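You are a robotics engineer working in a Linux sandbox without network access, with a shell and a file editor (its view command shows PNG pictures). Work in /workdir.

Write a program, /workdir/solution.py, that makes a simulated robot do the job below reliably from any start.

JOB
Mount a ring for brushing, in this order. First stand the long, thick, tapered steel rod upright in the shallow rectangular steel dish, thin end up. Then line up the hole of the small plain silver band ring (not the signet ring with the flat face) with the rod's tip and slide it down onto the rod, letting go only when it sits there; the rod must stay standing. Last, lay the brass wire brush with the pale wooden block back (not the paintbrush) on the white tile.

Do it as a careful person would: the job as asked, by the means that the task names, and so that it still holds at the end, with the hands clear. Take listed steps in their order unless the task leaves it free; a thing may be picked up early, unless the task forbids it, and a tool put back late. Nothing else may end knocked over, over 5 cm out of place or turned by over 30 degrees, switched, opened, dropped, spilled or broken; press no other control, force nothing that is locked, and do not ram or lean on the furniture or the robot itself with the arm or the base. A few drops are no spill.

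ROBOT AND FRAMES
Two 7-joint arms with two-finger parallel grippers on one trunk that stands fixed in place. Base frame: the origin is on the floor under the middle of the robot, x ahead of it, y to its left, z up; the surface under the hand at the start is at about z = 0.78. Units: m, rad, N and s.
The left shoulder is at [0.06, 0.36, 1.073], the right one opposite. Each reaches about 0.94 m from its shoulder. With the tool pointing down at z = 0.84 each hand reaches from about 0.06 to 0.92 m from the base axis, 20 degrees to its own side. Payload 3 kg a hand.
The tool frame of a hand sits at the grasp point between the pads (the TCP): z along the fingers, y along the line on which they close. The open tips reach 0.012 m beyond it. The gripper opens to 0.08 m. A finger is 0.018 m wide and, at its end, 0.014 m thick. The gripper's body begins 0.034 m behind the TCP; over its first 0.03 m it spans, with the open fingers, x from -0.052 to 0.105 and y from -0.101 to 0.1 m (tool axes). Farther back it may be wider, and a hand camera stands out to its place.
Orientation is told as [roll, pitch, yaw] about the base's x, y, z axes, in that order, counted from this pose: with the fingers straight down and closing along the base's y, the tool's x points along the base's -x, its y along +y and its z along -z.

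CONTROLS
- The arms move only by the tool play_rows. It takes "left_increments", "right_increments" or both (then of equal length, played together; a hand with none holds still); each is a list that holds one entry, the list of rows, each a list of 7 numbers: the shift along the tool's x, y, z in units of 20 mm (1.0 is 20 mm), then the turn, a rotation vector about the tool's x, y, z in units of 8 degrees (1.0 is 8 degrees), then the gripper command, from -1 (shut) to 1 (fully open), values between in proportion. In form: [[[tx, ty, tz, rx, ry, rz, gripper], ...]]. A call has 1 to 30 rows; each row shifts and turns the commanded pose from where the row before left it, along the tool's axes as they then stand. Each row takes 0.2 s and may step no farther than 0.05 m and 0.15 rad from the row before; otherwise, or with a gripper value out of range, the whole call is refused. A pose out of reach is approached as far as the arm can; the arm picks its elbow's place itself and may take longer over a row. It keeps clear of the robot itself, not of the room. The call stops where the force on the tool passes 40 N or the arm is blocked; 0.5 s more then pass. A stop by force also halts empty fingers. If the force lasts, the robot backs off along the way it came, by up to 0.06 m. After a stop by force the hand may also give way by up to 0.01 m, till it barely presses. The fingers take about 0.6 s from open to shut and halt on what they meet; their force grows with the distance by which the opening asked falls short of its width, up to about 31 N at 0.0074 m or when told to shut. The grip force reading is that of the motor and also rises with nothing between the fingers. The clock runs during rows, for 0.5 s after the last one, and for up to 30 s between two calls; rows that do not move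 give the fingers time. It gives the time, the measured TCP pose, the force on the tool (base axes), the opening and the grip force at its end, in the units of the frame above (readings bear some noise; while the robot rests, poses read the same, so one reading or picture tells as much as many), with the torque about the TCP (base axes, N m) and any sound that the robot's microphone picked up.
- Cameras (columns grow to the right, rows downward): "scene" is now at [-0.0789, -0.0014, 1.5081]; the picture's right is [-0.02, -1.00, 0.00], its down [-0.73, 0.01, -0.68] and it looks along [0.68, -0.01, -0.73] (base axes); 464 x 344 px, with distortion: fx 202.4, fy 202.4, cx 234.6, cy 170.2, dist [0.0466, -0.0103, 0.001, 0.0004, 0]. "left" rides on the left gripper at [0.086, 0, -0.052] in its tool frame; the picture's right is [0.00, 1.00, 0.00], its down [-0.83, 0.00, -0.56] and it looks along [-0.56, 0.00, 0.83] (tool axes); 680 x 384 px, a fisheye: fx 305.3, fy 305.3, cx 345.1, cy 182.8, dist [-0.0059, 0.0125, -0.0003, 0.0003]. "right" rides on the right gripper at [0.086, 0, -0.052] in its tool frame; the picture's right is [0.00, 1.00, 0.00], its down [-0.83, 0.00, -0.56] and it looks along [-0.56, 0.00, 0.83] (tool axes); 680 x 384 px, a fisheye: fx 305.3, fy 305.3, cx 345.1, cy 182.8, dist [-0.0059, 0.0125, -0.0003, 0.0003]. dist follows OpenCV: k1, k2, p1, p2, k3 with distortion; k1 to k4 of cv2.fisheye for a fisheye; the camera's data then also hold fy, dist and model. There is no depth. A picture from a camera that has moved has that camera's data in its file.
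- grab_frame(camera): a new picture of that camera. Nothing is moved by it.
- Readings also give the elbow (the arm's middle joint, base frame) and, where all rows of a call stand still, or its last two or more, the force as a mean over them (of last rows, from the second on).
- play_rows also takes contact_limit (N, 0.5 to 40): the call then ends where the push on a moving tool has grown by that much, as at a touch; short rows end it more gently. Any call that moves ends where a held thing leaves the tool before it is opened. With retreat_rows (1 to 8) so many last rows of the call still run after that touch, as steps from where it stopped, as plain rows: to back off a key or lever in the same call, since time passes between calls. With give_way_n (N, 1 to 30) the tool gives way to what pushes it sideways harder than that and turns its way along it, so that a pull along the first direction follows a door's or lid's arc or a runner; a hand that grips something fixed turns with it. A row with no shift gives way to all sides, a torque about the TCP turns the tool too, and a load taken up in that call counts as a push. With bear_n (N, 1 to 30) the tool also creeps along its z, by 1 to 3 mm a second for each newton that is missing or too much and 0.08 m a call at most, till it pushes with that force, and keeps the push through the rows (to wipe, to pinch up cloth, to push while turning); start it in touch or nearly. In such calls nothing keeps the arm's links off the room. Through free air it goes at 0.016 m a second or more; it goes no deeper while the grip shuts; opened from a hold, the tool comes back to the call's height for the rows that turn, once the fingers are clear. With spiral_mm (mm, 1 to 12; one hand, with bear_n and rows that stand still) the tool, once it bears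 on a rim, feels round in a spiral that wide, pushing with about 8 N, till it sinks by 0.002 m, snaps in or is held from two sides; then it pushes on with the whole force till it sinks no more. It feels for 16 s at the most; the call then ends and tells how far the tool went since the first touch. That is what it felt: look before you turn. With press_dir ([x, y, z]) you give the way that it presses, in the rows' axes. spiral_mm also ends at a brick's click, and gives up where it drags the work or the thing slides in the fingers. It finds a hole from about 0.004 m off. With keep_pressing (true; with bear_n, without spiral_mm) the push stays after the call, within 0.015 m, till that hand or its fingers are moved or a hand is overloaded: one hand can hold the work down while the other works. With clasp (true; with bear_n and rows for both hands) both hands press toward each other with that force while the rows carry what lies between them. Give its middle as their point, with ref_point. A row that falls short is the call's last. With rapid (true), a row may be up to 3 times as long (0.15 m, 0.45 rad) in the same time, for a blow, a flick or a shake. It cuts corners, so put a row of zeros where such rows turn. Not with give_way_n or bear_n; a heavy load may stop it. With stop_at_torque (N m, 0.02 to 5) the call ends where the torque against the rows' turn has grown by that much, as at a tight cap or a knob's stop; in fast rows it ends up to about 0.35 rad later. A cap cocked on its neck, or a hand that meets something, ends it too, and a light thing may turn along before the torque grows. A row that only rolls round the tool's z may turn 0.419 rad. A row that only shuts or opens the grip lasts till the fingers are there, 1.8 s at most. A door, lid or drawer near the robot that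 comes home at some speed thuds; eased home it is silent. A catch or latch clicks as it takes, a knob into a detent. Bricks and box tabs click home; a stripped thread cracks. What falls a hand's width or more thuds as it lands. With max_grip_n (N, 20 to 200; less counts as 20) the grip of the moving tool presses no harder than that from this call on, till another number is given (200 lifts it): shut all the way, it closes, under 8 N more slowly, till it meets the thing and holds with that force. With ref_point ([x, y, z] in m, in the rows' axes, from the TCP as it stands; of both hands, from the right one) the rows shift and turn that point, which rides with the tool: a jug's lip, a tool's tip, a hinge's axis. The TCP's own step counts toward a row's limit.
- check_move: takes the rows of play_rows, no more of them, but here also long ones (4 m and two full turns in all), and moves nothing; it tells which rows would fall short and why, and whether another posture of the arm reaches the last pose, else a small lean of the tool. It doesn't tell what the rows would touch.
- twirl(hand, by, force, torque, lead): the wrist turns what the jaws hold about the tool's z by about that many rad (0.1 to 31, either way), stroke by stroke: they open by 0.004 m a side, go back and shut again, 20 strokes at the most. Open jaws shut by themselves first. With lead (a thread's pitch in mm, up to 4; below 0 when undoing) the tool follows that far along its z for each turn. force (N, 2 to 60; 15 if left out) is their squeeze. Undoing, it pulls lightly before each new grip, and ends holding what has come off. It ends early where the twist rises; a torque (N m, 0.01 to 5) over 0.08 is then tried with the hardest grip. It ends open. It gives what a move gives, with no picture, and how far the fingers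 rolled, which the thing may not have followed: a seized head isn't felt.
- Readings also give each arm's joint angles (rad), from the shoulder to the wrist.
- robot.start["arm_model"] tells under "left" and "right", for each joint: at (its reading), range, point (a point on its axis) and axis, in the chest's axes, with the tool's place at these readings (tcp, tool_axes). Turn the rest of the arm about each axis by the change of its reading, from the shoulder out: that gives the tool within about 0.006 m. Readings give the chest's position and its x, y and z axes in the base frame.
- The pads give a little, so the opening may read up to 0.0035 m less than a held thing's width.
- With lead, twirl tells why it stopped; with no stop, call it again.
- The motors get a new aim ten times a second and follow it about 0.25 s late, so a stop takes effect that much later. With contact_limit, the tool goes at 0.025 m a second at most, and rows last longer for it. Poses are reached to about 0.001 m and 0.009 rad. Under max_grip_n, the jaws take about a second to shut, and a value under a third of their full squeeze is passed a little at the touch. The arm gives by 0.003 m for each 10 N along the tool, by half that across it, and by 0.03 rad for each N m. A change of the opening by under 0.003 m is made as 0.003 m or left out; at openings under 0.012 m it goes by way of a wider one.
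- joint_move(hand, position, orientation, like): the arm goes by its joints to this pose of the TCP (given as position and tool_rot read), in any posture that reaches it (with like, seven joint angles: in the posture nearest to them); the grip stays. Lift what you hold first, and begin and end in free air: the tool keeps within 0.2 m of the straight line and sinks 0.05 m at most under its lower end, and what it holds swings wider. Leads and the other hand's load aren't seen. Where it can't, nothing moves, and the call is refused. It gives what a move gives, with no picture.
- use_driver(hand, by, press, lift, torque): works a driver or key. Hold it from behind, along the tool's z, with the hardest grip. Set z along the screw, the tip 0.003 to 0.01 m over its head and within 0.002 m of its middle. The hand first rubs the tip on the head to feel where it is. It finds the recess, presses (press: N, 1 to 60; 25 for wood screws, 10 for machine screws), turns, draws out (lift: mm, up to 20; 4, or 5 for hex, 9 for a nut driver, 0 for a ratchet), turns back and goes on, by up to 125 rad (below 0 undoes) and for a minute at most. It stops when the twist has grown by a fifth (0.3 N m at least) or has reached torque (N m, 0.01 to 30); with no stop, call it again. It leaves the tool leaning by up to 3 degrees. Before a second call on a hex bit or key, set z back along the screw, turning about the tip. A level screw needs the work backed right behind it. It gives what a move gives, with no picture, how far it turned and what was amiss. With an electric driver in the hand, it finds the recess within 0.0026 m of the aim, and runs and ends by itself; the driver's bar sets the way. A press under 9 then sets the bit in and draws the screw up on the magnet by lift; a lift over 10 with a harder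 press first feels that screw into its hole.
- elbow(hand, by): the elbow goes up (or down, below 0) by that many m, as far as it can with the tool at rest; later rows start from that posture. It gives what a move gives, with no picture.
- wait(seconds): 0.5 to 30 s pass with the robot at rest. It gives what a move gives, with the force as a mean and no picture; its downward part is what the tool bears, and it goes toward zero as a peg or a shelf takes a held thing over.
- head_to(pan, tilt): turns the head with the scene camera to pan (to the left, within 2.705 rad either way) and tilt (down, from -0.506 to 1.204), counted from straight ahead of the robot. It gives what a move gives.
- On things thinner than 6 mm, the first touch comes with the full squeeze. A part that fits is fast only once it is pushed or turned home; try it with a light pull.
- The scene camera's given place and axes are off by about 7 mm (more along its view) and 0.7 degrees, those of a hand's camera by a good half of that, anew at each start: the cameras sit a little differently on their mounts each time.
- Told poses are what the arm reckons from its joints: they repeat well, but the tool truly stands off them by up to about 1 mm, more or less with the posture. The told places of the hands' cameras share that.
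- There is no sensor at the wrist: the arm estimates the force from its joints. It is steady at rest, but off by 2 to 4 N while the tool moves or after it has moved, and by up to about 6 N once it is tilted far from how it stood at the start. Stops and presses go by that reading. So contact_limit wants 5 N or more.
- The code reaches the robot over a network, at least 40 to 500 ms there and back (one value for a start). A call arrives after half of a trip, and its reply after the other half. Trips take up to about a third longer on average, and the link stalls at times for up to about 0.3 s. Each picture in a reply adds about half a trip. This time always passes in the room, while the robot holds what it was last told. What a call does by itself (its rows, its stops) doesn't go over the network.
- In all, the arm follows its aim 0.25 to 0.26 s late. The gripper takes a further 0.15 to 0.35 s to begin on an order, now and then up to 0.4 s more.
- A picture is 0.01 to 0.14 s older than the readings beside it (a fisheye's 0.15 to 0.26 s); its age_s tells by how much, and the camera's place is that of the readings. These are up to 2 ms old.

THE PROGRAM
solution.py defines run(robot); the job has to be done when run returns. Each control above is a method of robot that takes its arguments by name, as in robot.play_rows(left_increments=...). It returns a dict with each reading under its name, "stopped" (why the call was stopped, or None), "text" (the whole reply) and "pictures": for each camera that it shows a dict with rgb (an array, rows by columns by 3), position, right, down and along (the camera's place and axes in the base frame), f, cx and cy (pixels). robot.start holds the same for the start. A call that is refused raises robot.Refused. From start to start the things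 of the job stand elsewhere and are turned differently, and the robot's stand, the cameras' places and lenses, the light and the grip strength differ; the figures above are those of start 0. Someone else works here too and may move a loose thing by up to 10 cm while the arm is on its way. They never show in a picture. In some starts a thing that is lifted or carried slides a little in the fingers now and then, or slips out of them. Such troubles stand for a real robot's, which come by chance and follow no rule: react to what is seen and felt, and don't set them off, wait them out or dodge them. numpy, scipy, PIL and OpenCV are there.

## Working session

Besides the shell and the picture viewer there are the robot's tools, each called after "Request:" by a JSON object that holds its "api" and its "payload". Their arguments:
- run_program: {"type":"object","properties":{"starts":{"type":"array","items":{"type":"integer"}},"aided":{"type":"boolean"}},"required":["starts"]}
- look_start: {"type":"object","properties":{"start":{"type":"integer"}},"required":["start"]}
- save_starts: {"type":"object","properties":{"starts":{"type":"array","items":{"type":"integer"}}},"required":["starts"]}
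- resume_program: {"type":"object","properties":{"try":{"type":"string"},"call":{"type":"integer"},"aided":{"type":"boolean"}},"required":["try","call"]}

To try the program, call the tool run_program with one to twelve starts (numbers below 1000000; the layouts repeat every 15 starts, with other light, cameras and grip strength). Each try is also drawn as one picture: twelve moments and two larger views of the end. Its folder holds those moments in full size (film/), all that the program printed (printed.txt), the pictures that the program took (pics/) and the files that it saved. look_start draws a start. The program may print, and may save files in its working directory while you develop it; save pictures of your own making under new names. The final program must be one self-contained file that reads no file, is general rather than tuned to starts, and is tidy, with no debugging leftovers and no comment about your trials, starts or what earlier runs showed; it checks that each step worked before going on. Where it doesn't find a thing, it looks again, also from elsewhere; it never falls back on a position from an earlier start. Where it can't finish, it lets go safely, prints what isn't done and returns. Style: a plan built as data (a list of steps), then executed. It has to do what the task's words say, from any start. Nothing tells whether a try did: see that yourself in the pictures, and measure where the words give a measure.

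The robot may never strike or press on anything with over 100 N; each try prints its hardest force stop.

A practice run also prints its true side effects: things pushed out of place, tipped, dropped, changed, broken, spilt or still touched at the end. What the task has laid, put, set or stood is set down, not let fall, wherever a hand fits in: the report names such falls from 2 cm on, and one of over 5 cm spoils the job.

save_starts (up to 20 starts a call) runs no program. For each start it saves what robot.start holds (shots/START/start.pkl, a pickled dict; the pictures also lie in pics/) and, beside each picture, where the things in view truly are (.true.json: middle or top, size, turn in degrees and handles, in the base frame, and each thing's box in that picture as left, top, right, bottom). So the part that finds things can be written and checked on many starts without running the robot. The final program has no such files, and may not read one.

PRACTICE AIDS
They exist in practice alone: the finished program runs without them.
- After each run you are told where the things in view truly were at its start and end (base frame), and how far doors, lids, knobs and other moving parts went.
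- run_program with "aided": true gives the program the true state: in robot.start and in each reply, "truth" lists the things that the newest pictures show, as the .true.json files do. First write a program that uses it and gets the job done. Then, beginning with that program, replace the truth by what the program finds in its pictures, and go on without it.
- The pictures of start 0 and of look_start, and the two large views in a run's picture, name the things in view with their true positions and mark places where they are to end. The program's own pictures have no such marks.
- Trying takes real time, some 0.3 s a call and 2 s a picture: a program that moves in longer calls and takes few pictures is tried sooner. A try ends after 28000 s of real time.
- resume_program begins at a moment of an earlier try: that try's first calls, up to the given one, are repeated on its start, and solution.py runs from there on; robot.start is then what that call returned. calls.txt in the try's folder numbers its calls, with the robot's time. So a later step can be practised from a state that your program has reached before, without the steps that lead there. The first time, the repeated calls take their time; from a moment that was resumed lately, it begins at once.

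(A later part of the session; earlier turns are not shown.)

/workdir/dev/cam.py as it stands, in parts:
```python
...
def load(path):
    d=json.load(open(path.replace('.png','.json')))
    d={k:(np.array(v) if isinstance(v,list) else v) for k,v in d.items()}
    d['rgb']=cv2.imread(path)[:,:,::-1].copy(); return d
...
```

View /workdir/pics/m.png

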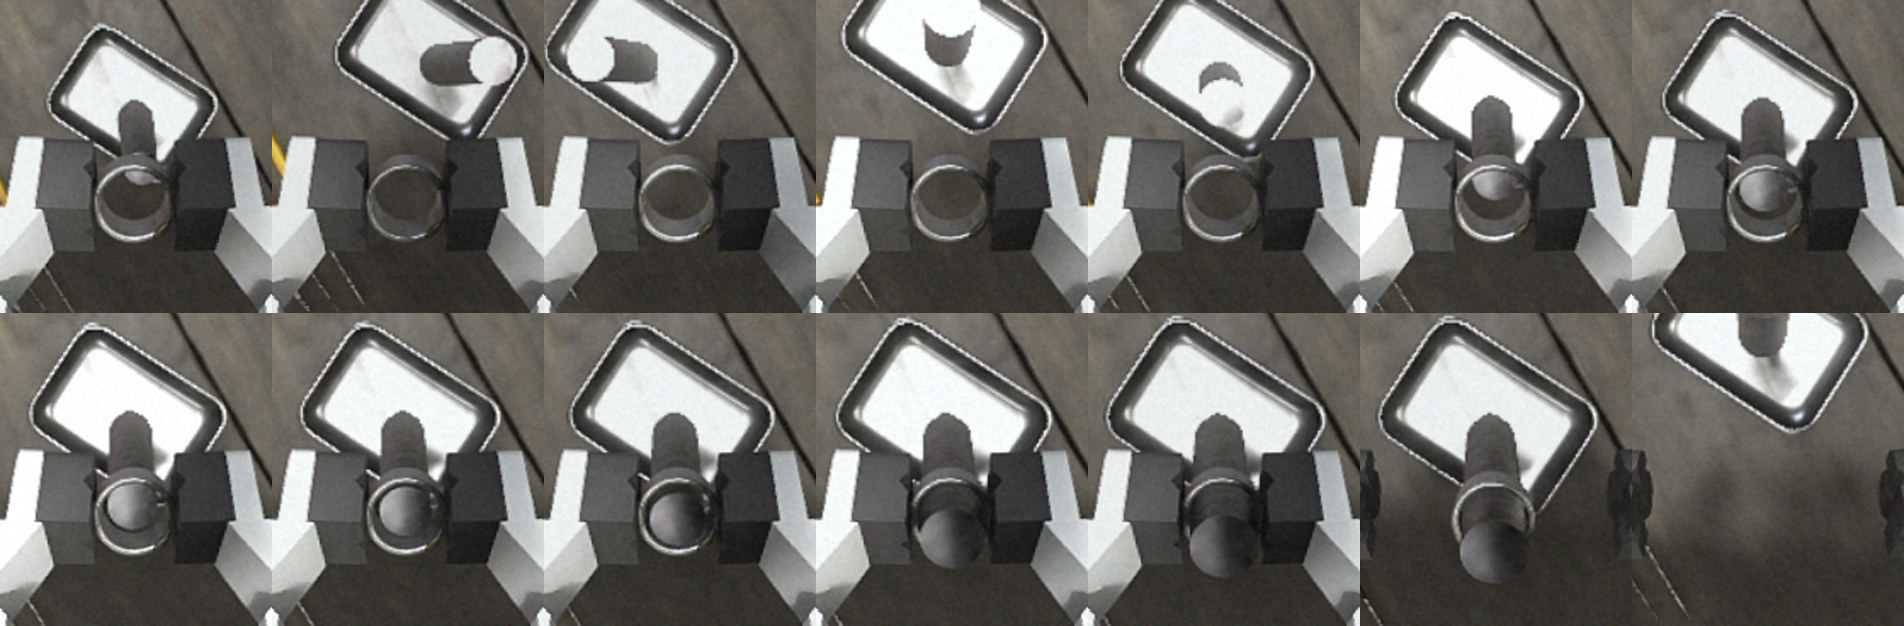

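```bash
cd /workdir; ls; ls dev runs; cat dev/base.py dev/kin.py dev/cam.py dev/mont.py dev/lg.sh; cat solution.py
```

```text
dev
pics
runs
shots
solution.py
start0
tr.py
dev:
base.py
cam.py
kin.py
lg.sh
mont.py

runs:
002_start0
003_start0
004_start0
005_start0
005_start1
006_start4
007_start4
008_start12
008_start4
008_start7
009_start7
010_start7
import numpy as np, cv2, time, pickle
from scipy.spatial.transform import Rotation as Rot
R0 = np.diag([-1.0, 1.0, -1.0])
def rpy_to_R(rpy): return Rot.from_euler('xyz', rpy).as_matrix() @ R0
def R_to_rpy(R): return Rot.from_matrix(R @ R0.T).as_euler('xyz')
def Rz(a): return Rot.from_euler('z', a).as_matrix()
def Ry(a): return Rot.from_euler('y', a).as_matrix()
def Rx(a): return Rot.from_euler('x', a).as_matrix()
CAM = np.array([0.086, 0, -0.052])
class Bot:
    def __init__(s, robot):
        s.r = robot; s.last = robot.start; s.grip = {'left': 1.0, 'right': 1.0}; s.log=[]
    def pose(s, h): return np.array(s.last[h + '_position']), rpy_to_R(s.last[h + '_tool_rot'])
    def rows(s, h, p, R, g, step=0.04, turn=0.13):
        p0, Ra = s.pose(h)
        rv = Rot.from_matrix(Ra.T @ R).as_rotvec()
        n = int(max(1, np.ceil(np.linalg.norm(p - p0) / step), np.ceil(np.linalg.norm(rv) / turn)))
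        out = []
        for i in range(n):
            Ri = Ra @ Rot.from_rotvec(rv * i / n).as_matrix()
            out.append([*map(float, Ri.T @ (p - p0) / n / 0.02), *map(float, rv / n / np.radians(8)), float(g)])
        return out
    def move(s, h, p, R, g=None, step=0.04, turn=0.13, **kw):
        if g is not None: s.grip[h] = g
        rows = s.rows(h, np.array(p), R, s.grip[h], step, turn)
        for i in range(0, len(rows), 30):
            t=time.time()
            s.last = s.r.play_rows(**{h + '_increments': [rows[i:i + 30]]}, **kw)
            print('move', h, np.round(p,4), '->', s.last[h+'_position'], s.last[h+'_tool_rot'], s.last['stopped'], list(s.last.get('pictures',{})), 'F',s.last[h+'_contact_force'], 'w', s.last[h+'_gripper_width'], s.last['clock'])
        return s.last
    def jmove(s, h, p, R, **kw):
        s.last = s.r.joint_move(hand=h, position=[float(v) for v in p], orientation=[float(v) for v in R_to_rpy(R)], **kw)
        print('jmove', h, np.round(p,4), '->', s.last[h+'_position'], s.last[h+'_tool_rot'], s.last['stopped'], s.last[h+'_joint angles'], s.last['clock'])
        return s.last
def truth(rep, name):
    t = rep['truth']
    if isinstance(t, dict): t = t['things']
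    for x in t:
        if x['name'] == name: return x
def down_view(target, h, yaw=0.0, tilt=0.0):
    "tool pose that puts the camera h from target, looking along vertical tilted by tilt"
    R = Rz(yaw) @ Ry(np.radians(34.3) - tilt) @ R0
    along = R @ np.array([-0.564, 0, 0.826])
    return np.array(target) - h * along - R @ CAM, R
import numpy as np
from scipy.spatial.transform import Rotation as Rot
class Arm:
    def __init__(s, start, hand):
        m = start['arm_model'][hand]
        C = np.array(start['chest axes']).T; o = np.array(start['chest position'])
        s.q0 = np.array(m['at']); s.lo, s.hi = np.array(m['range']).T
        s.pt = np.array(m['point']) @ C.T + o
        s.ax = np.array(m['axis']) @ C.T; s.ax /= np.linalg.norm(s.ax, axis=1, keepdims=True)
        s.tcp = C @ np.array(m['tcp']) + o
        s.R = Rot.from_matrix(C @ np.array(m['tool_axes']).T).as_matrix()
        s.K = np.array([np.cross(np.eye(3), a) for a in s.ax])
    def fk(s, q):
        q = np.atleast_2d(q); n = len(q); d = q - s.q0
        R = np.tile(np.eye(3), (n, 1, 1)); t = np.zeros((n, 3)); P = np.zeros((n, 7, 3)); A = np.zeros((n, 7, 3))
        for i in range(7):
            P[:, i] = R @ s.pt[i] + t; A[:, i] = R @ s.ax[i]
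            E = np.eye(3) + np.sin(d[:, i])[:, None, None] * s.K[i] + (1 - np.cos(d[:, i]))[:, None, None] * (s.K[i] @ s.K[i])
            R = R @ E; t = P[:, i] - R @ s.pt[i]
        return R @ s.tcp + t, R @ s.R, P, A
    def ik(s, p, R, seed, margin=0.08, it=60):
        q = np.array(np.broadcast_to(seed, (len(p), 7)), float)
        for _ in range(it):
            x, Q, P, A = s.fk(q)
            e = np.hstack([p - x, 0.3 * Rot.from_matrix(R @ Q.transpose(0, 2, 1)).as_rotvec()])
            J = np.concatenate([np.cross(A, x[:, None] - P), 0.3 * A], 2).transpose(0, 2, 1)
            for k in range(2):
                dq = (J.transpose(0, 2, 1) @ np.linalg.solve(J @ J.transpose(0, 2, 1) + 4e-4 * np.eye(6), e[..., None]))[..., 0]
                J = J * ~(((q <= s.lo + margin) & (dq < 0)) | ((q >= s.hi - margin) & (dq > 0)))[:, None]
            dq *= np.minimum(1, 0.35 / (np.abs(dq).max(1, keepdims=True) + 1e-9))
            q = np.clip(q + dq, s.lo + margin, s.hi - margin)
        return q, np.linalg.norm(e, axis=1) < 0.001
import numpy as np, cv2, json
def load(path):
    d=json.load(open(path.replace('.png','.json')))
    d={k:(np.array(v) if isinstance(v,list) else v) for k,v in d.items()}
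    d['rgb']=cv2.imread(path)[:,:,::-1].copy(); return d
def project(c,P):
    A=np.array([c['right'],c['down'],c['along']]); q=(np.asarray(P,float)-c['position'])@A.T
    k=c['dist']
    if c['model']=='fisheye':
        r=np.hypot(q[...,0],q[...,1])+1e-12; t=np.arctan2(r,q[...,2]); t2=t*t
        s=t*(1+t2*(k[0]+t2*(k[1]+t2*(k[2]+t2*k[3]))))/r
        x,y=q[...,0]*s,q[...,1]*s
    else:
        a,b=q[...,0]/q[...,2],q[...,1]/q[...,2]; r2=a*a+b*b; s=1+r2*(k[0]+r2*(k[1]+r2*k[4]))
        x=a*s+2*k[2]*a*b+k[3]*(r2+2*a*a); y=b*s+k[2]*(r2+2*b*b)+2*k[3]*a*b
    return np.stack([c['cx']+c['f']*x,c['cy']+c['fy']*y],-1)
def plane(c,o,u,v,nu,nv,res,interp=cv2.INTER_CUBIC):
    a,b=np.meshgrid((np.arange(nu)-(nu-1)/2)*res,(np.arange(nv)-(nv-1)/2)*res)
    uv=project(c,np.array(o)+a[...,None]*np.array(u)+b[...,None]*np.array(v)).astype(np.float32)
    return cv2.remap(c['rgb'],uv[...,0],uv[...,1],interp)
import cv2,sys,numpy as np
out=sys.argv[1]; cols=int(sys.argv[2]); sc=float(sys.argv[3])
ims=[]
for f in sys.argv[4:]:
    a=cv2.imread(f); a=cv2.resize(a,None,fx=sc,fy=sc,interpolation=cv2.INTER_CUBIC if sc>1 else cv2.INTER_AREA)
    cv2.putText(a,f.split('/')[-1],(5,15),0,0.5,(0,255,255),1); ims.append(a)
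H=max(a.shape[0] for a in ims); W=max(a.shape[1] for a in ims)
ims=[cv2.copyMakeBorder(a,0,H-a.shape[0],0,W-a.shape[1],0) for a in ims]
while len(ims)%cols: ims.append(np.zeros_like(ims[0]))
cv2.imwrite(out,np.vstack([np.hstack(ims[i:i+cols]) for i in range(0,len(ims),cols)]))
grep -v -E "^(left_|chest|head|clock|right_|right joints|like|jmove)" $1/log.txt | sed -E "s/'size': [^]]*], //; s/'name': //; s/None \[\] //; s/move right \[[^]]*\] ->//; s/stopped in row.*(got|one)/STOP/; s/'foot_top_z'://; s/'centre'://; s/'yaw': [-0-9.]*,//; s/\] \[[^]]*\] (F|STOP)/] \1/; s/[',]//g" | tr '\n' ' ' | sed 's/  */ /g; s/ err \([^]]*\]\)/ err \1\n/g'
import numpy as np, cv2, time, pickle
from scipy.spatial.transform import Rotation as Rot
R0 = np.diag([-1.0, 1.0, -1.0])
def rpy_to_R(rpy): return Rot.from_euler('xyz', rpy).as_matrix() @ R0
def R_to_rpy(R): return Rot.from_matrix(R @ R0.T).as_euler('xyz')
def Rz(a): return Rot.from_euler('z', a).as_matrix()
def Ry(a): return Rot.from_euler('y', a).as_matrix()
def Rx(a): return Rot.from_euler('x', a).as_matrix()
CAM = np.array([0.086, 0, -0.052])
class Bot:
    def __init__(s, robot):
        s.r = robot; s.last = robot.start; s.grip = {'left': 1.0, 'right': 1.0}; s.aim={h:s.pose(h) for h in s.grip}
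    def pose(s, h): return np.array(s.last[h + '_position']), rpy_to_R(s.last[h + '_tool_rot'])
    def rows(s, h, p, R, g, step=0.04, turn=0.13):
        p0, Ra = s.aim[h]; s.aim[h]=(p,R)
        rv = Rot.from_matrix(Ra.T @ R).as_rotvec()
        n = int(max(1, np.ceil(np.linalg.norm(p - p0) / step), np.ceil(np.linalg.norm(rv) / turn)))
        out = []
        for i in range(n):
            Ri = Ra @ Rot.from_rotvec(rv * i / n).as_matrix()
            out.append([*map(float, Ri.T @ (p - p0) / n / 0.02), *map(float, rv / n / np.radians(8)), float(g)])
        return out
    def move(s, h, p, R, g=None, step=0.04, turn=0.13, **kw):
        if g is not None: s.grip[h] = g
        rows = s.rows(h, np.array(p), R, s.grip[h], step, turn)
        for i in range(0, len(rows), 30):
            t=time.time()
            s.last = s.r.play_rows(**{h + '_increments': [rows[i:i + 30]]}, **kw)
            print('move', h, np.round(p,4), '->', s.last[h+'_position'], s.last[h+'_tool_rot'], s.last['stopped'], list(s.last.get('pictures',{})), 'F',s.last[h+'_contact_force'], 'w', s.last[h+'_gripper_width'], s.last['clock'])
        if s.last['stopped']: s.aim[h]=s.pose(h)
        print('   err',np.round(1000*(s.pose(h)[0]-p),1))
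        return s.last
    def jmove(s, h, p, R, **kw):
        s.last = s.r.joint_move(hand=h, position=[float(v) for v in p], orientation=[float(v) for v in R_to_rpy(R)], **kw)
        s.aim[h]=(np.array(p),R)
        print('jmove', h, np.round(p,4), '->', s.last[h+'_position'], s.last[h+'_tool_rot'], s.last['stopped'], s.last[h+'_joint angles'], s.last['clock'])
        return s.last
def truth(rep, name):
    t = rep['truth']
    if isinstance(t, dict): t = t['things']
    for x in t:
        if x['name'] == name: return x
def down_view(target, h, yaw=0.0, tilt=0.0):
    "tool pose that puts the camera h from target, looking along vertical tilted by tilt"
    R = Rz(yaw) @ Ry(np.radians(34.3) - tilt) @ R0
    along = R @ np.array([-0.564, 0, 0.826])
    return np.array(target) - h * along - R @ CAM, R
import numpy as np
from scipy.spatial.transform import Rotation as Rot
class Arm:
    def __init__(s, start, hand):
        m = start['arm_model'][hand]
        C = np.array(start['chest axes']).T; o = np.array(start['chest position'])
        s.q0 = np.array(m['at']); s.lo, s.hi = np.array(m['range']).T
        s.pt = np.array(m['point']) @ C.T + o
        s.ax = np.array(m['axis']) @ C.T; s.ax /= np.linalg.norm(s.ax, axis=1, keepdims=True)
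        s.tcp = C @ np.array(m['tcp']) + o
        s.R = Rot.from_matrix(C @ np.array(m['tool_axes']).T).as_matrix()
        s.K = np.array([np.cross(np.eye(3), a) for a in s.ax])
    def fk(s, q):
        q = np.atleast_2d(q); n = len(q); d = q - s.q0
        R = np.tile(np.eye(3), (n, 1, 1)); t = np.zeros((n, 3)); P = np.zeros((n, 7, 3)); A = np.zeros((n, 7, 3))
        for i in range(7):
            P[:, i] = R @ s.pt[i] + t; A[:, i] = R @ s.ax[i]
            E = np.eye(3) + np.sin(d[:, i])[:, None, None] * s.K[i] + (1 - np.cos(d[:, i]))[:, None, None] * (s.K[i] @ s.K[i])
            R = R @ E; t = P[:, i] - R @ s.pt[i]
        return R @ s.tcp + t, R @ s.R, P, A
    def ik(s, p, R, seed, margin=0.08, it=60):
        q = np.array(np.broadcast_to(seed, (len(p), 7)), float)
        for _ in range(it):
            x, Q, P, A = s.fk(q)
            e = np.hstack([p - x, 0.3 * Rot.from_matrix(R @ Q.transpose(0, 2, 1)).as_rotvec()])
            J = np.concatenate([np.cross(A, x[:, None] - P), 0.3 * A], 2).transpose(0, 2, 1)
            for k in range(2):
                dq = (J.transpose(0, 2, 1) @ np.linalg.solve(J @ J.transpose(0, 2, 1) + 4e-4 * np.eye(6), e[..., None]))[..., 0]
                J = J * ~(((q <= s.lo + margin) & (dq < 0)) | ((q >= s.hi - margin) & (dq > 0)))[:, None]
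            dq *= np.minimum(1, 0.35 / (np.abs(dq).max(1, keepdims=True) + 1e-9))
            q = np.clip(q + dq, s.lo + margin, s.hi - margin)
        return q, np.linalg.norm(e, axis=1) < 0.001
import sys
UP=np.array([0,0,1.0])
def frame(z,x):
    z=z/np.linalg.norm(z); x=x-z*(x@z); x/=np.linalg.norm(x); return np.column_stack([x,np.cross(z,x),z])
def best(a,p,R):
    seeds=np.array([[0.3,0.3,0,2.0,q5,0.8,q7] for q5 in (-1.5,0,1.5) for q7 in (-3,-1,1)])
    q,ok=a.ik(np.tile(p,(len(seeds),1)),np.tile(R,(len(seeds),1,1)),seeds)
    q=q[ok]; m=np.minimum(q-a.lo,a.hi-q).min(1); P=a.fk(q)[2]
    return [float(v) for v in q[np.argmax(np.minimum(m,0.4)+P[:,3,2])]]
def run(robot):
    sys.stdout=open('log.txt','w',buffering=1)
    b = Bot(robot); A=Arm(robot.start,'right'); H='right'
    def g(c,*names):
        r = robot.grab_frame(camera=c)
        for n in names: print('   TRUE', truth(r,n))
        return r
    def jm(p,R):
        q=np.array(best(A,p,R)); print('like',np.round(q,3)); q0=np.array(b.last[H+'_joint angles']); p0=b.pose(H)[0]
        n=int(np.ceil(np.abs(q-q0).max()/1.2))
        for i in range(1,n+1):
            qi=q0+(q-q0)*i/n; pi=p0+(p-p0)*i/n
            for _ in range(10):
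                x,Q,P,Ax=A.fk(qi); J=np.cross(Ax[0],x[0]-P[0]).T; qi=qi+np.linalg.pinv(J)@(pi-x[0])
            b.jmove(H,pi,Q[0],like=[float(v) for v in qi])


    rod = truth(robot.start, 'ring mandrel'); ring = truth(robot.start, 'plain band ring'); dish=np.array(truth(robot.start,'done dish')['top'])
    b.move('left',[0.4,0.45,1.15],R0)
    for _ in range(3):
        a=np.radians(rod['yaw']); t=-np.array([np.cos(a),np.sin(a),-0.034]); c=np.array(rod['centre'])
        lean=np.radians(12)
        R=frame(-UP*np.cos(lean)-t*np.sin(lean),t)
        p=c-0.004*t; p[2]=0.7945
        b.move(H,b.pose(H)[0]+[0,0,0.05],R0,g=0.3)
        jm(p+[0,0,0.15],R); b.move(H,p+[0,0,0.03],R); r=g(H,'ring mandrel')
        b.move(H,p,R,step=0.01); b.move(H,p,R,g=-1); g(H,'ring mandrel')
        pg,Rg=b.pose(H); base=Rg.T@(c-0.11*t-pg); ax=Rg.T@t
        b.move(H,p+[0,0,0.15],R,step=0.008); rod=truth(g(H,'ring mandrel'),'ring mandrel')
        if b.last[H+'_gripper_width']>0.01: break
    az=np.radians(80); h=np.array([np.cos(az),np.sin(az),0])
    Rs=frame(h,UP)@frame(np.array([0,0,1.0])-ax*ax[2],ax).T
    ps=dish-Rs@base
    jm(ps+[0,0,0.08],Rs); g(H,'ring mandrel')
    b.move(H,ps+[0,0,0.01],Rs,step=0.02); g(H,'ring mandrel')
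    b.move(H,ps-[0,0,0.006],Rs,step=0.002,contact_limit=6); g(H,'ring mandrel')
    p,R=b.aim[H]
    b.move(H,p,R,g=-0.3); g(H,'ring mandrel')
    b.move(H,p,R,g=0.8); g(H,'ring mandrel')
    b.move(H,p-0.07*h,R,step=0.01); g(H,'ring mandrel'); b.move(H,p-0.1*h+[0,0,0.22],R); g(H,'ring mandrel')
    c=np.array(ring['centre']); az=np.radians(60); h=np.array([np.cos(az),np.sin(az),0])
    R=frame(h-UP,UP); p=c+[0,0,0.0105]
    jm(p+[0,0,0.28],R); b.move(H,p+[0,0,0.03],R,g=0); r=g(H,'plain band ring')
    c=np.array(truth(r,'plain band ring')['centre']); p=c+[0,0,0.0105]
    b.move(H,p+[0,0,0.03],R); b.move(H,p,R,step=0.005); g(H,'plain band ring'); b.move(H,p,R,g=-1); g(H,'plain band ring')
    pg,Rg=b.pose(H); off=Rg.T@(c-pg); print('off',off)
    b.move(H,p+[0,0,0.1],R,step=0.02); r=g(H,'plain band ring')
    b.move(H,p+[0,0,0.28],R)
    b.move(H,dish+[0,0,0.29],R); r=g(H,'ring mandrel','plain band ring')
    tip=np.array(truth(r,'ring mandrel')['centre'])+[0,0,0.11]
    side=np.cross(UP,h)
    for d in (-0.03*h+0.02*side,-0.03*h-0.02*side,-0.04*h-0.02*UP,-0.02*h,0.01*UP,0.001*h,0.002*h,0.003*h,0.003*h+0.001*side,0.003*h+0.002*side,0.002*side,0*h,0*h):
        b.move(H,tip+[0,0,0.012]+d-R@off,R); g(H)
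    for d in (0.008,0.003,-0.005,-0.02,-0.06):
        b.move(H,tip+[0,0,d]-R@off,R,step=0.002,contact_limit=5); g(H,'ring mandrel','plain band ring')
        if b.last['stopped']: break
    p,R=b.aim[H]; b.move(H,p,R,g=0.2); g(H,'ring mandrel','plain band ring')
    b.move(H,p-0.05*h,R,step=0.01); g(H,'ring mandrel','plain band ring'); g('scene')
```

```bash
cd /workdir; cat runs/005_start0/solution.py; cat tr.py; ls runs/005_start0 runs/005_start0/pics; cat shots/0/pics/*scene*.true.json | head -c 5000
```

```text
import numpy as np, cv2, time, pickle
from scipy.spatial.transform import Rotation as Rot
R0 = np.diag([-1.0, 1.0, -1.0])
def rpy_to_R(rpy): return Rot.from_euler('xyz', rpy).as_matrix() @ R0
def R_to_rpy(R): return Rot.from_matrix(R @ R0.T).as_euler('xyz')
def Rz(a): return Rot.from_euler('z', a).as_matrix()
def Ry(a): return Rot.from_euler('y', a).as_matrix()
def Rx(a): return Rot.from_euler('x', a).as_matrix()
CAM = np.array([0.086, 0, -0.052])
class Bot:
    def __init__(s, robot):
        s.r = robot; s.last = robot.start; s.grip = {'left': 1.0, 'right': 1.0}; s.log=[]
    def pose(s, h): return np.array(s.last[h + '_position']), rpy_to_R(s.last[h + '_tool_rot'])
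    def rows(s, h, p, R, g, step=0.04, turn=0.13):
        p0, Ra = s.pose(h)
        rv = Rot.from_matrix(Ra.T @ R).as_rotvec()
        n = int(max(1, np.ceil(np.linalg.norm(p - p0) / step), np.ceil(np.linalg.norm(rv) / turn)))
        out = []
        for i in range(n):
            Ri = Ra @ Rot.from_rotvec(rv * i / n).as_matrix()
            out.append([*map(float, Ri.T @ (p - p0) / n / 0.02), *map(float, rv / n / np.radians(8)), float(g)])
        return out
    def move(s, h, p, R, g=None, step=0.04, turn=0.13, **kw):
        if g is not None: s.grip[h] = g
        rows = s.rows(h, np.array(p), R, s.grip[h], step, turn)
        for i in range(0, len(rows), 30):
            t=time.time()
            s.last = s.r.play_rows(**{h + '_increments': [rows[i:i + 30]]}, **kw)
            print('move', h, np.round(p,4), '->', s.last[h+'_position'], s.last[h+'_tool_rot'], s.last['stopped'], list(s.last.get('pictures',{})), 'F',s.last[h+'_contact_force'], 'w', s.last[h+'_gripper_width'], s.last['clock'])
        return s.last
    def jmove(s, h, p, R, **kw):
        s.last = s.r.joint_move(hand=h, position=[float(v) for v in p], orientation=[float(v) for v in R_to_rpy(R)], **kw)
        print('jmove', h, np.round(p,4), '->', s.last[h+'_position'], s.last[h+'_tool_rot'], s.last['stopped'], s.last[h+'_joint angles'], s.last['clock'])
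        return s.last
def truth(rep, name):
    t = rep['truth']
    if isinstance(t, dict): t = t['things']
    for x in t:
        if x['name'] == name: return x
def down_view(target, h, yaw=0.0, tilt=0.0):
    "tool pose that puts the camera h from target, looking along vertical tilted by tilt"
    R = Rz(yaw) @ Ry(np.radians(34.3) - tilt) @ R0
    along = R @ np.array([-0.564, 0, 0.826])
    return np.array(target) - h * along - R @ CAM, R
VIEWS = [(0.52, 0.36, 0.5, 0.15), (0.54, 0.10, -0.3, 0.05), (0.42, 0.2, -1.57, 0.45), (0.28, 0.08, -0.8, 0.5), (0.28, 0.33, 0.2, 0.5)]
def run(robot):
    b = Bot(robot)
    pics = []; tr = {}
    def g(c):
        r = robot.grab_frame(camera=c); pics.append((c, r['pictures'][c], b.pose(c) if c != 'scene' else None))
        for t in r['truth']: tr[t['name']] = t
    for h, s in (('right', -1), ('left', 1)):
        o = 'left' if h == 'right' else 'right'
        b.move(o, [0.35, -s * 0.5, 1.15], Rz(-s * 0.4) @ R0)
        for x, y, yaw, pitch in VIEWS:
            R = Rz(s * yaw) @ Ry(pitch) @ R0
            b.move(h, np.array([x, s * y, 1.11]) - R @ CAM, R); g(h)
    b.move('left', [0.35, 0.5, 1.15], Rz(0.4) @ R0)
    b.last = robot.head_to(pan=0, tilt=0.95); g('scene')
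    pickle.dump((pics, tr), open('survey.pkl', 'wb'))
import json,sys,glob,pickle
for s in sorted([int(x.split('/')[1]) for x in glob.glob('shots/*')]):
    th={}
    for c in ['scene','left','right']:
        for t in json.load(open(f'shots/{s}/pics/000_{c}.true.json'))['things']:
            th.setdefault(t['name'],t)
    d=pickle.load(open(f'shots/{s}/start.pkl','rb'))
    print('---',s,d['left_position'],d['right_position'],d['chest position'],d['head pan, tilt'], d['pictures']['scene']['position'])
    for n in sorted(th):
        t=th[n]
        print('  ',n,t.get('centre',t.get('top')),t.get('size'),t.get('yaw'),t.get('tilt'),t.get('foot_top_z'))
runs/005_start0:
calls.txt
film
film.png
pics
printed.txt
solution.py
survey.pkl

runs/005_start0/pics:
000_left.json
000_left.png
000_right.json
000_right.png
000_scene.json
000_scene.png
003_right.json
003_right.png
006_right.json
006_right.png
008_right.json
008_right.png
011_right.json
011_right.png
013_right.json
013_right.png
017_left.json
017_left.png
019_left.json
019_left.png
022_left.json
022_left.png
025_left.json
025_left.png
027_left.json
027_left.png
031_scene.json
031_scene.png
{"time_s": 0.0, "things": [{"name": "ring mandrel", "centre": [0.669, 0.069, 0.789], "size": [0.22, 0.023, 0.023], "yaw": -118.0, "tilt": 9, "foot_top_z": [0.772, 0.807], "box": [199, 151, 237, 166]}, {"name": "done dish", "top": [0.664, -0.157, 0.784], "size": [0.096, 0.066], "yaw": 144.0}, {"name": "plain band ring", "centre": [0.401, 0.166, 0.786], "size": [0.017, 0.017, 0.012], "yaw": 73.0, "tilt": 0, "foot_top_z": [0.78, 0.792]}, {"name": "brass wire brush", "centre": [0.241, -0.224, 0.798], "size": [0.08, 0.025, 0.036], "yaw": -165.0, "tilt": 0, "foot_top_z": [0.78, 0.816], "box": [283, 225, 300, 248]}, {"name": "white tile", "top":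 [0.295, 0.143, 0.786], "size": [0.052, 0.07], "yaw": -94.0}, {"name": "polishing mop", "centre": [0.52, 0.283, 0.888], "moves": "turns", "axis": [0.0, -1.0, 0.0], "pivot": [0.52, 0.282, 0.888], "now": -0.0, "shut_open": [0.0, 360.0], "box": [149, 154, 172, 178]}, {"name": "bench polisher", "centre": [0.52, 0.42, 0.859], "size": [0.156, 0.125, 0.158], "yaw": -90.0, "tilt": 0, "foot_top_z": [0.78, 0.938], "box": [106, 154, 156, 193]}, {"name": "fine emery stick", "centre": [0.454, 0.199, 0.783], "size": [0.221, 0.017, 0.007], "yaw": -89.0, "tilt": 0, "foot_top_z": [0.78, 0.787], "box": [160, 191, 211, 195]}, {"name": "square needle file", "centre": [0.489, -0.254, 0.783], "size": [0.144, 0.008, 0.008], "yaw": -92.0, "tilt": 0, "foot_top_z": [0.779, 0.788], "box": [271, 185, 302, 188]}, {"name": "coarse emery stick", "centre": [0.428, 0.199, 0.783], "size": [0.221, 0.017, 0.007], "yaw": -93.0, "tilt": 0, "foot_top_z": [0.78, 0.787], "box": [159, 195, 210, 201]}, {"name": "steel dish", "centre": [0.664, -0.157, 0.789], "size": [0.11, 0.08, 0.018], "yaw": 144.0, "tilt": 0, "foot_top_z": [0.78, 0.798], "box": [250, 150, 273, 168]}, {"name": "round needle file", "centre": [0.467, -0.246, 0.783], "size": [0.144, 0.008, 0.008], "yaw": -89.0, "tilt": 0, "foot_top_z": [0.779, 0.788], "box": [270, 190, 302, 191]}, {"name": "polisher switch", "centre": [0.456, 0.385, 0.809], "moves": "turns", "axis": [0.0, -1.0, 0.0], "pivot": [0.456, 0.385, 0.809], "now": 13.0, "shut_open": [13.0, -13.0]}, {"name": "flat needle file", "centre": [0.445, -0.238, 0.783], "size": [0.144, 0.008, 0.008], "yaw": -86.0, "tilt": 0, "foot_top_z": [0.779, 0.788], "box": [268, 193, 301, 196]}, {"name": "rouge bar", "centre": [0.37, 0.37, 0.791], "size": [0.09, 0.025, 0.022], "yaw": -75.0, "tilt": 0, "foot_top_z":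 [0.78, 0.802], "box": [127, 203, 153, 216]}, {"name": "pink plastic bowl", "centre": [0.505, -0.015, 0.8], "size": [0.096, 0.094, 0.041], "yaw": -90.0, "tilt": 0, "foot_top_z": [0.78, 0.821], "box": [224, 171, 245, 190]}]}
```

```bash
cd /workdir; python3 dev/mont.py /tmp/m.png 2 1.0 runs/005_start0/pics/0{03,06,08,11,13}_right.png runs/005_start0/pics/0{17,19,22,25,27}_left.png; python3 - <<'E'
import pickle,numpy as np,json
d=pickle.load(open('shots/0/start.pkl','rb'))
print(json.dumps(d['arm_model'])[:3000])
for s in range(15):
    th={}
    for c in ['scene','left','right']:
        for t in json.load(open(f'shots/{s}/pics/000_{c}.true.json'))['things']: th.setdefault(t['name'],t)
    d=pickle.load(open(f'shots/{s}/start.pkl','rb'))
    print(s,*[(n[:4],th[n]['centre'][:2],th[n]['yaw']) if n in th else None for n in ('ring mandrel','steel dish','plain band ring','brass wire brush')], th.get('white tile',{}).get('top'), np.round(d['chest position'],3))
E
```

```text
{"left": {"at": [0.16982, -0.03107, 0.08954, 2.28341, 0.00297, 0.88855, 0.25709], "range": [[-2.86234, 2.86234], [-1.72788, 1.72788], [-2.86234, 2.86234], [0.10472, 3.03687], [-2.86234, 2.86234], [-0.57596, 3.12414], [-3.64774, 2.07694]], "point": [[0.06, 0.36, 0.0], [0.06, 0.36, 0.0], [0.0504, 0.3617, 0.3158], [0.1301, 0.3405, 0.3184], [0.4686, 0.2511, 0.1405], [0.4686, 0.2511, 0.1405], [0.5538, 0.2287, 0.0335]], "axis": [[0.0, 0.0, -1.0], [0.1691, 0.9856, 0.0], [0.0305, -0.0052, -0.9995], [0.2566, 0.9665, 0.0028], [-0.7509, 0.1975, 0.6301], [0.2547, 0.967, 0.0004], [-0.0005, -0.0003, 1.0]], "slides": [false, false, false, false, false, false, false], "tcp": [0.5538, 0.2288, -0.0665], "tool_axes": [[-1.0, 0.0005, -0.0005], [0.0005, 1.0, 0.0003], [0.0005, 0.0003, -1.0]]}, "right": {"at": [0.17314, 0.02234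, 0.08029, 2.16368, -0.00227, 0.95539, 0.25482], "range": [[-2.86234, 2.86234], [-1.72788, 1.72788], [-2.86234, 2.86234], [0.10472, 3.03687], [-2.86234, 2.86234], [-0.57596, 3.12414], [-3.64774, 2.07694]], "point": [[0.06, -0.36, 0.0], [0.06, -0.36, 0.0], [0.067, -0.3588, 0.3159], [0.1468, -0.3381, 0.3141], [0.4964, -0.2473, 0.1598], [0.4964, -0.2473, 0.1598], [0.5816, -0.2251, 0.0528]], "axis": [[0.0, 0.0, 1.0], [-0.1722, 0.9851, 0.0], [0.0221, 0.0039, 0.9998], [-0.2506, 0.9681, 0.0018], [0.7903, 0.2057, -0.5772], [-0.2519, 0.9678, 0.0], [0.0002, 0.0, -1.0]], "slides": [false, false, false, false, false, false, false], "tcp": [0.5816, -0.2251, -0.0472], "tool_axes": [[-1.0, 0.0001, -0.0002], [0.0001, 1.0, 0.0], [0.0002, 0.0, -1.0]]}}
0 ('ring', [0.669, 0.069], -118.0) ('stee', [0.664, -0.157], 144.0) ('plai', [0.401, 0.166], 73.0) ('bras', [0.241, -0.224], -165.0) [0.295, 0.143, 0.786] [0.    0.    1.073]
1 ('ring', [0.635, 0.089], 87.0) ('stee', [0.648, -0.292], -45.0) ('plai', [0.324, 0.091], -77.0) ('bras', [0.241, -0.224], -165.0) [0.295, 0.143, 0.786] [-0.    -0.     1.073]
2 ('ring', [0.613, 0.072], 4.0) ('stee', [0.604, -0.184], -122.0) ('plai', [0.472, 0.065], -5.0) ('bras', [0.24, -0.211], 11.0) [0.295, 0.143, 0.786] [ 0.    -0.     1.073]
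3 ('ring', [0.685, 0.071], -162.0) ('stee', [0.623, -0.273], 27.0) ('plai', [0.271, 0.25], 74.0) ('bras', [0.386, -0.164], 124.0) [0.295, 0.143, 0.786] [-0.    -0.     1.073]
4 ('ring', [0.679, 0.034], 152.0) ('stee', [0.658, -0.37], 51.0) ('plai', [0.213, 0.094], 2.0) ('bras', [0.241, -0.224], -165.0) [0.295, 0.143, 0.786] [0.    0.    1.073]
5 ('ring', [0.653, 0.073], -128.0) ('stee', [0.612, -0.316], -68.0) ('plai', [0.478, 0.174], -2.0) ('bras', [0.241, -0.223], -165.0) [0.295, 0.143, 0.786] [ 0.    -0.     1.073]
6 ('ring', [0.658, -0.148], 92.0) ('stee', [0.564, -0.315], -80.0) ('plai', [0.489, 0.103], 151.0) ('bras', [0.41, -0.305], 96.0) [0.295, 0.143, 0.786] [-0.     0.     1.073]
7 ('ring', [0.632, 0.008], 117.0) None ('plai', [0.39, -0.132], 55.0) ('bras', [0.241, -0.224], -165.0) [0.295, 0.143, 0.786] [-0.    -0.     1.073]
8 ('ring', [0.66, -0.092], 121.0) None ('plai', [0.229, 0.219], 80.0) ('bras', [0.251, -0.221], -175.0) [0.295, 0.143, 0.786] [ 0.    -0.     1.073]
9 ('ring', [0.643, 0.049], -68.0) None ('plai', [0.365, -0.159], 129.0) ('bras', [0.241, -0.224], -165.0) [0.295, 0.143, 0.786] [-0.     0.     1.073]
10 ('ring', [0.685, 0.092], 169.0) ('stee', [0.598, -0.236], 69.0) ('plai', [0.495, 0.088], 44.0) ('bras', [0.397, -0.303], -89.0) [0.295, 0.143, 0.786] [ 0.    -0.     1.073]
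11 ('ring', [0.651, 0.054], -105.0) None ('plai', [0.328, 0.233], 129.0) ('bras', [0.389, -0.353], -48.0) [0.295, 0.143, 0.786] [0.    0.    1.073]
12 ('ring', [0.619, 0.092], 82.0) ('stee', [0.659, -0.202], 160.0) None ('bras', [0.241, -0.224], -165.0) [0.295, 0.143, 0.786] [0.    0.    1.073]
13 ('ring', [0.668, 0.078], -145.0) ('stee', [0.651, -0.24], -14.0) ('plai', [0.376, 0.162], 31.0) ('bras', [0.374, -0.306], -76.0) [0.295, 0.143, 0.786] [ 0.    -0.     1.073]
14 ('ring', [0.662, -0.149], 93.0) ('stee', [0.559, -0.266], -95.0) ('plai', [0.258, 0.273], 149.0) ('bras', [0.241, -0.224], -165.0) [0.295, 0.143, 0.786] [-0.    -0.     1.073]
```

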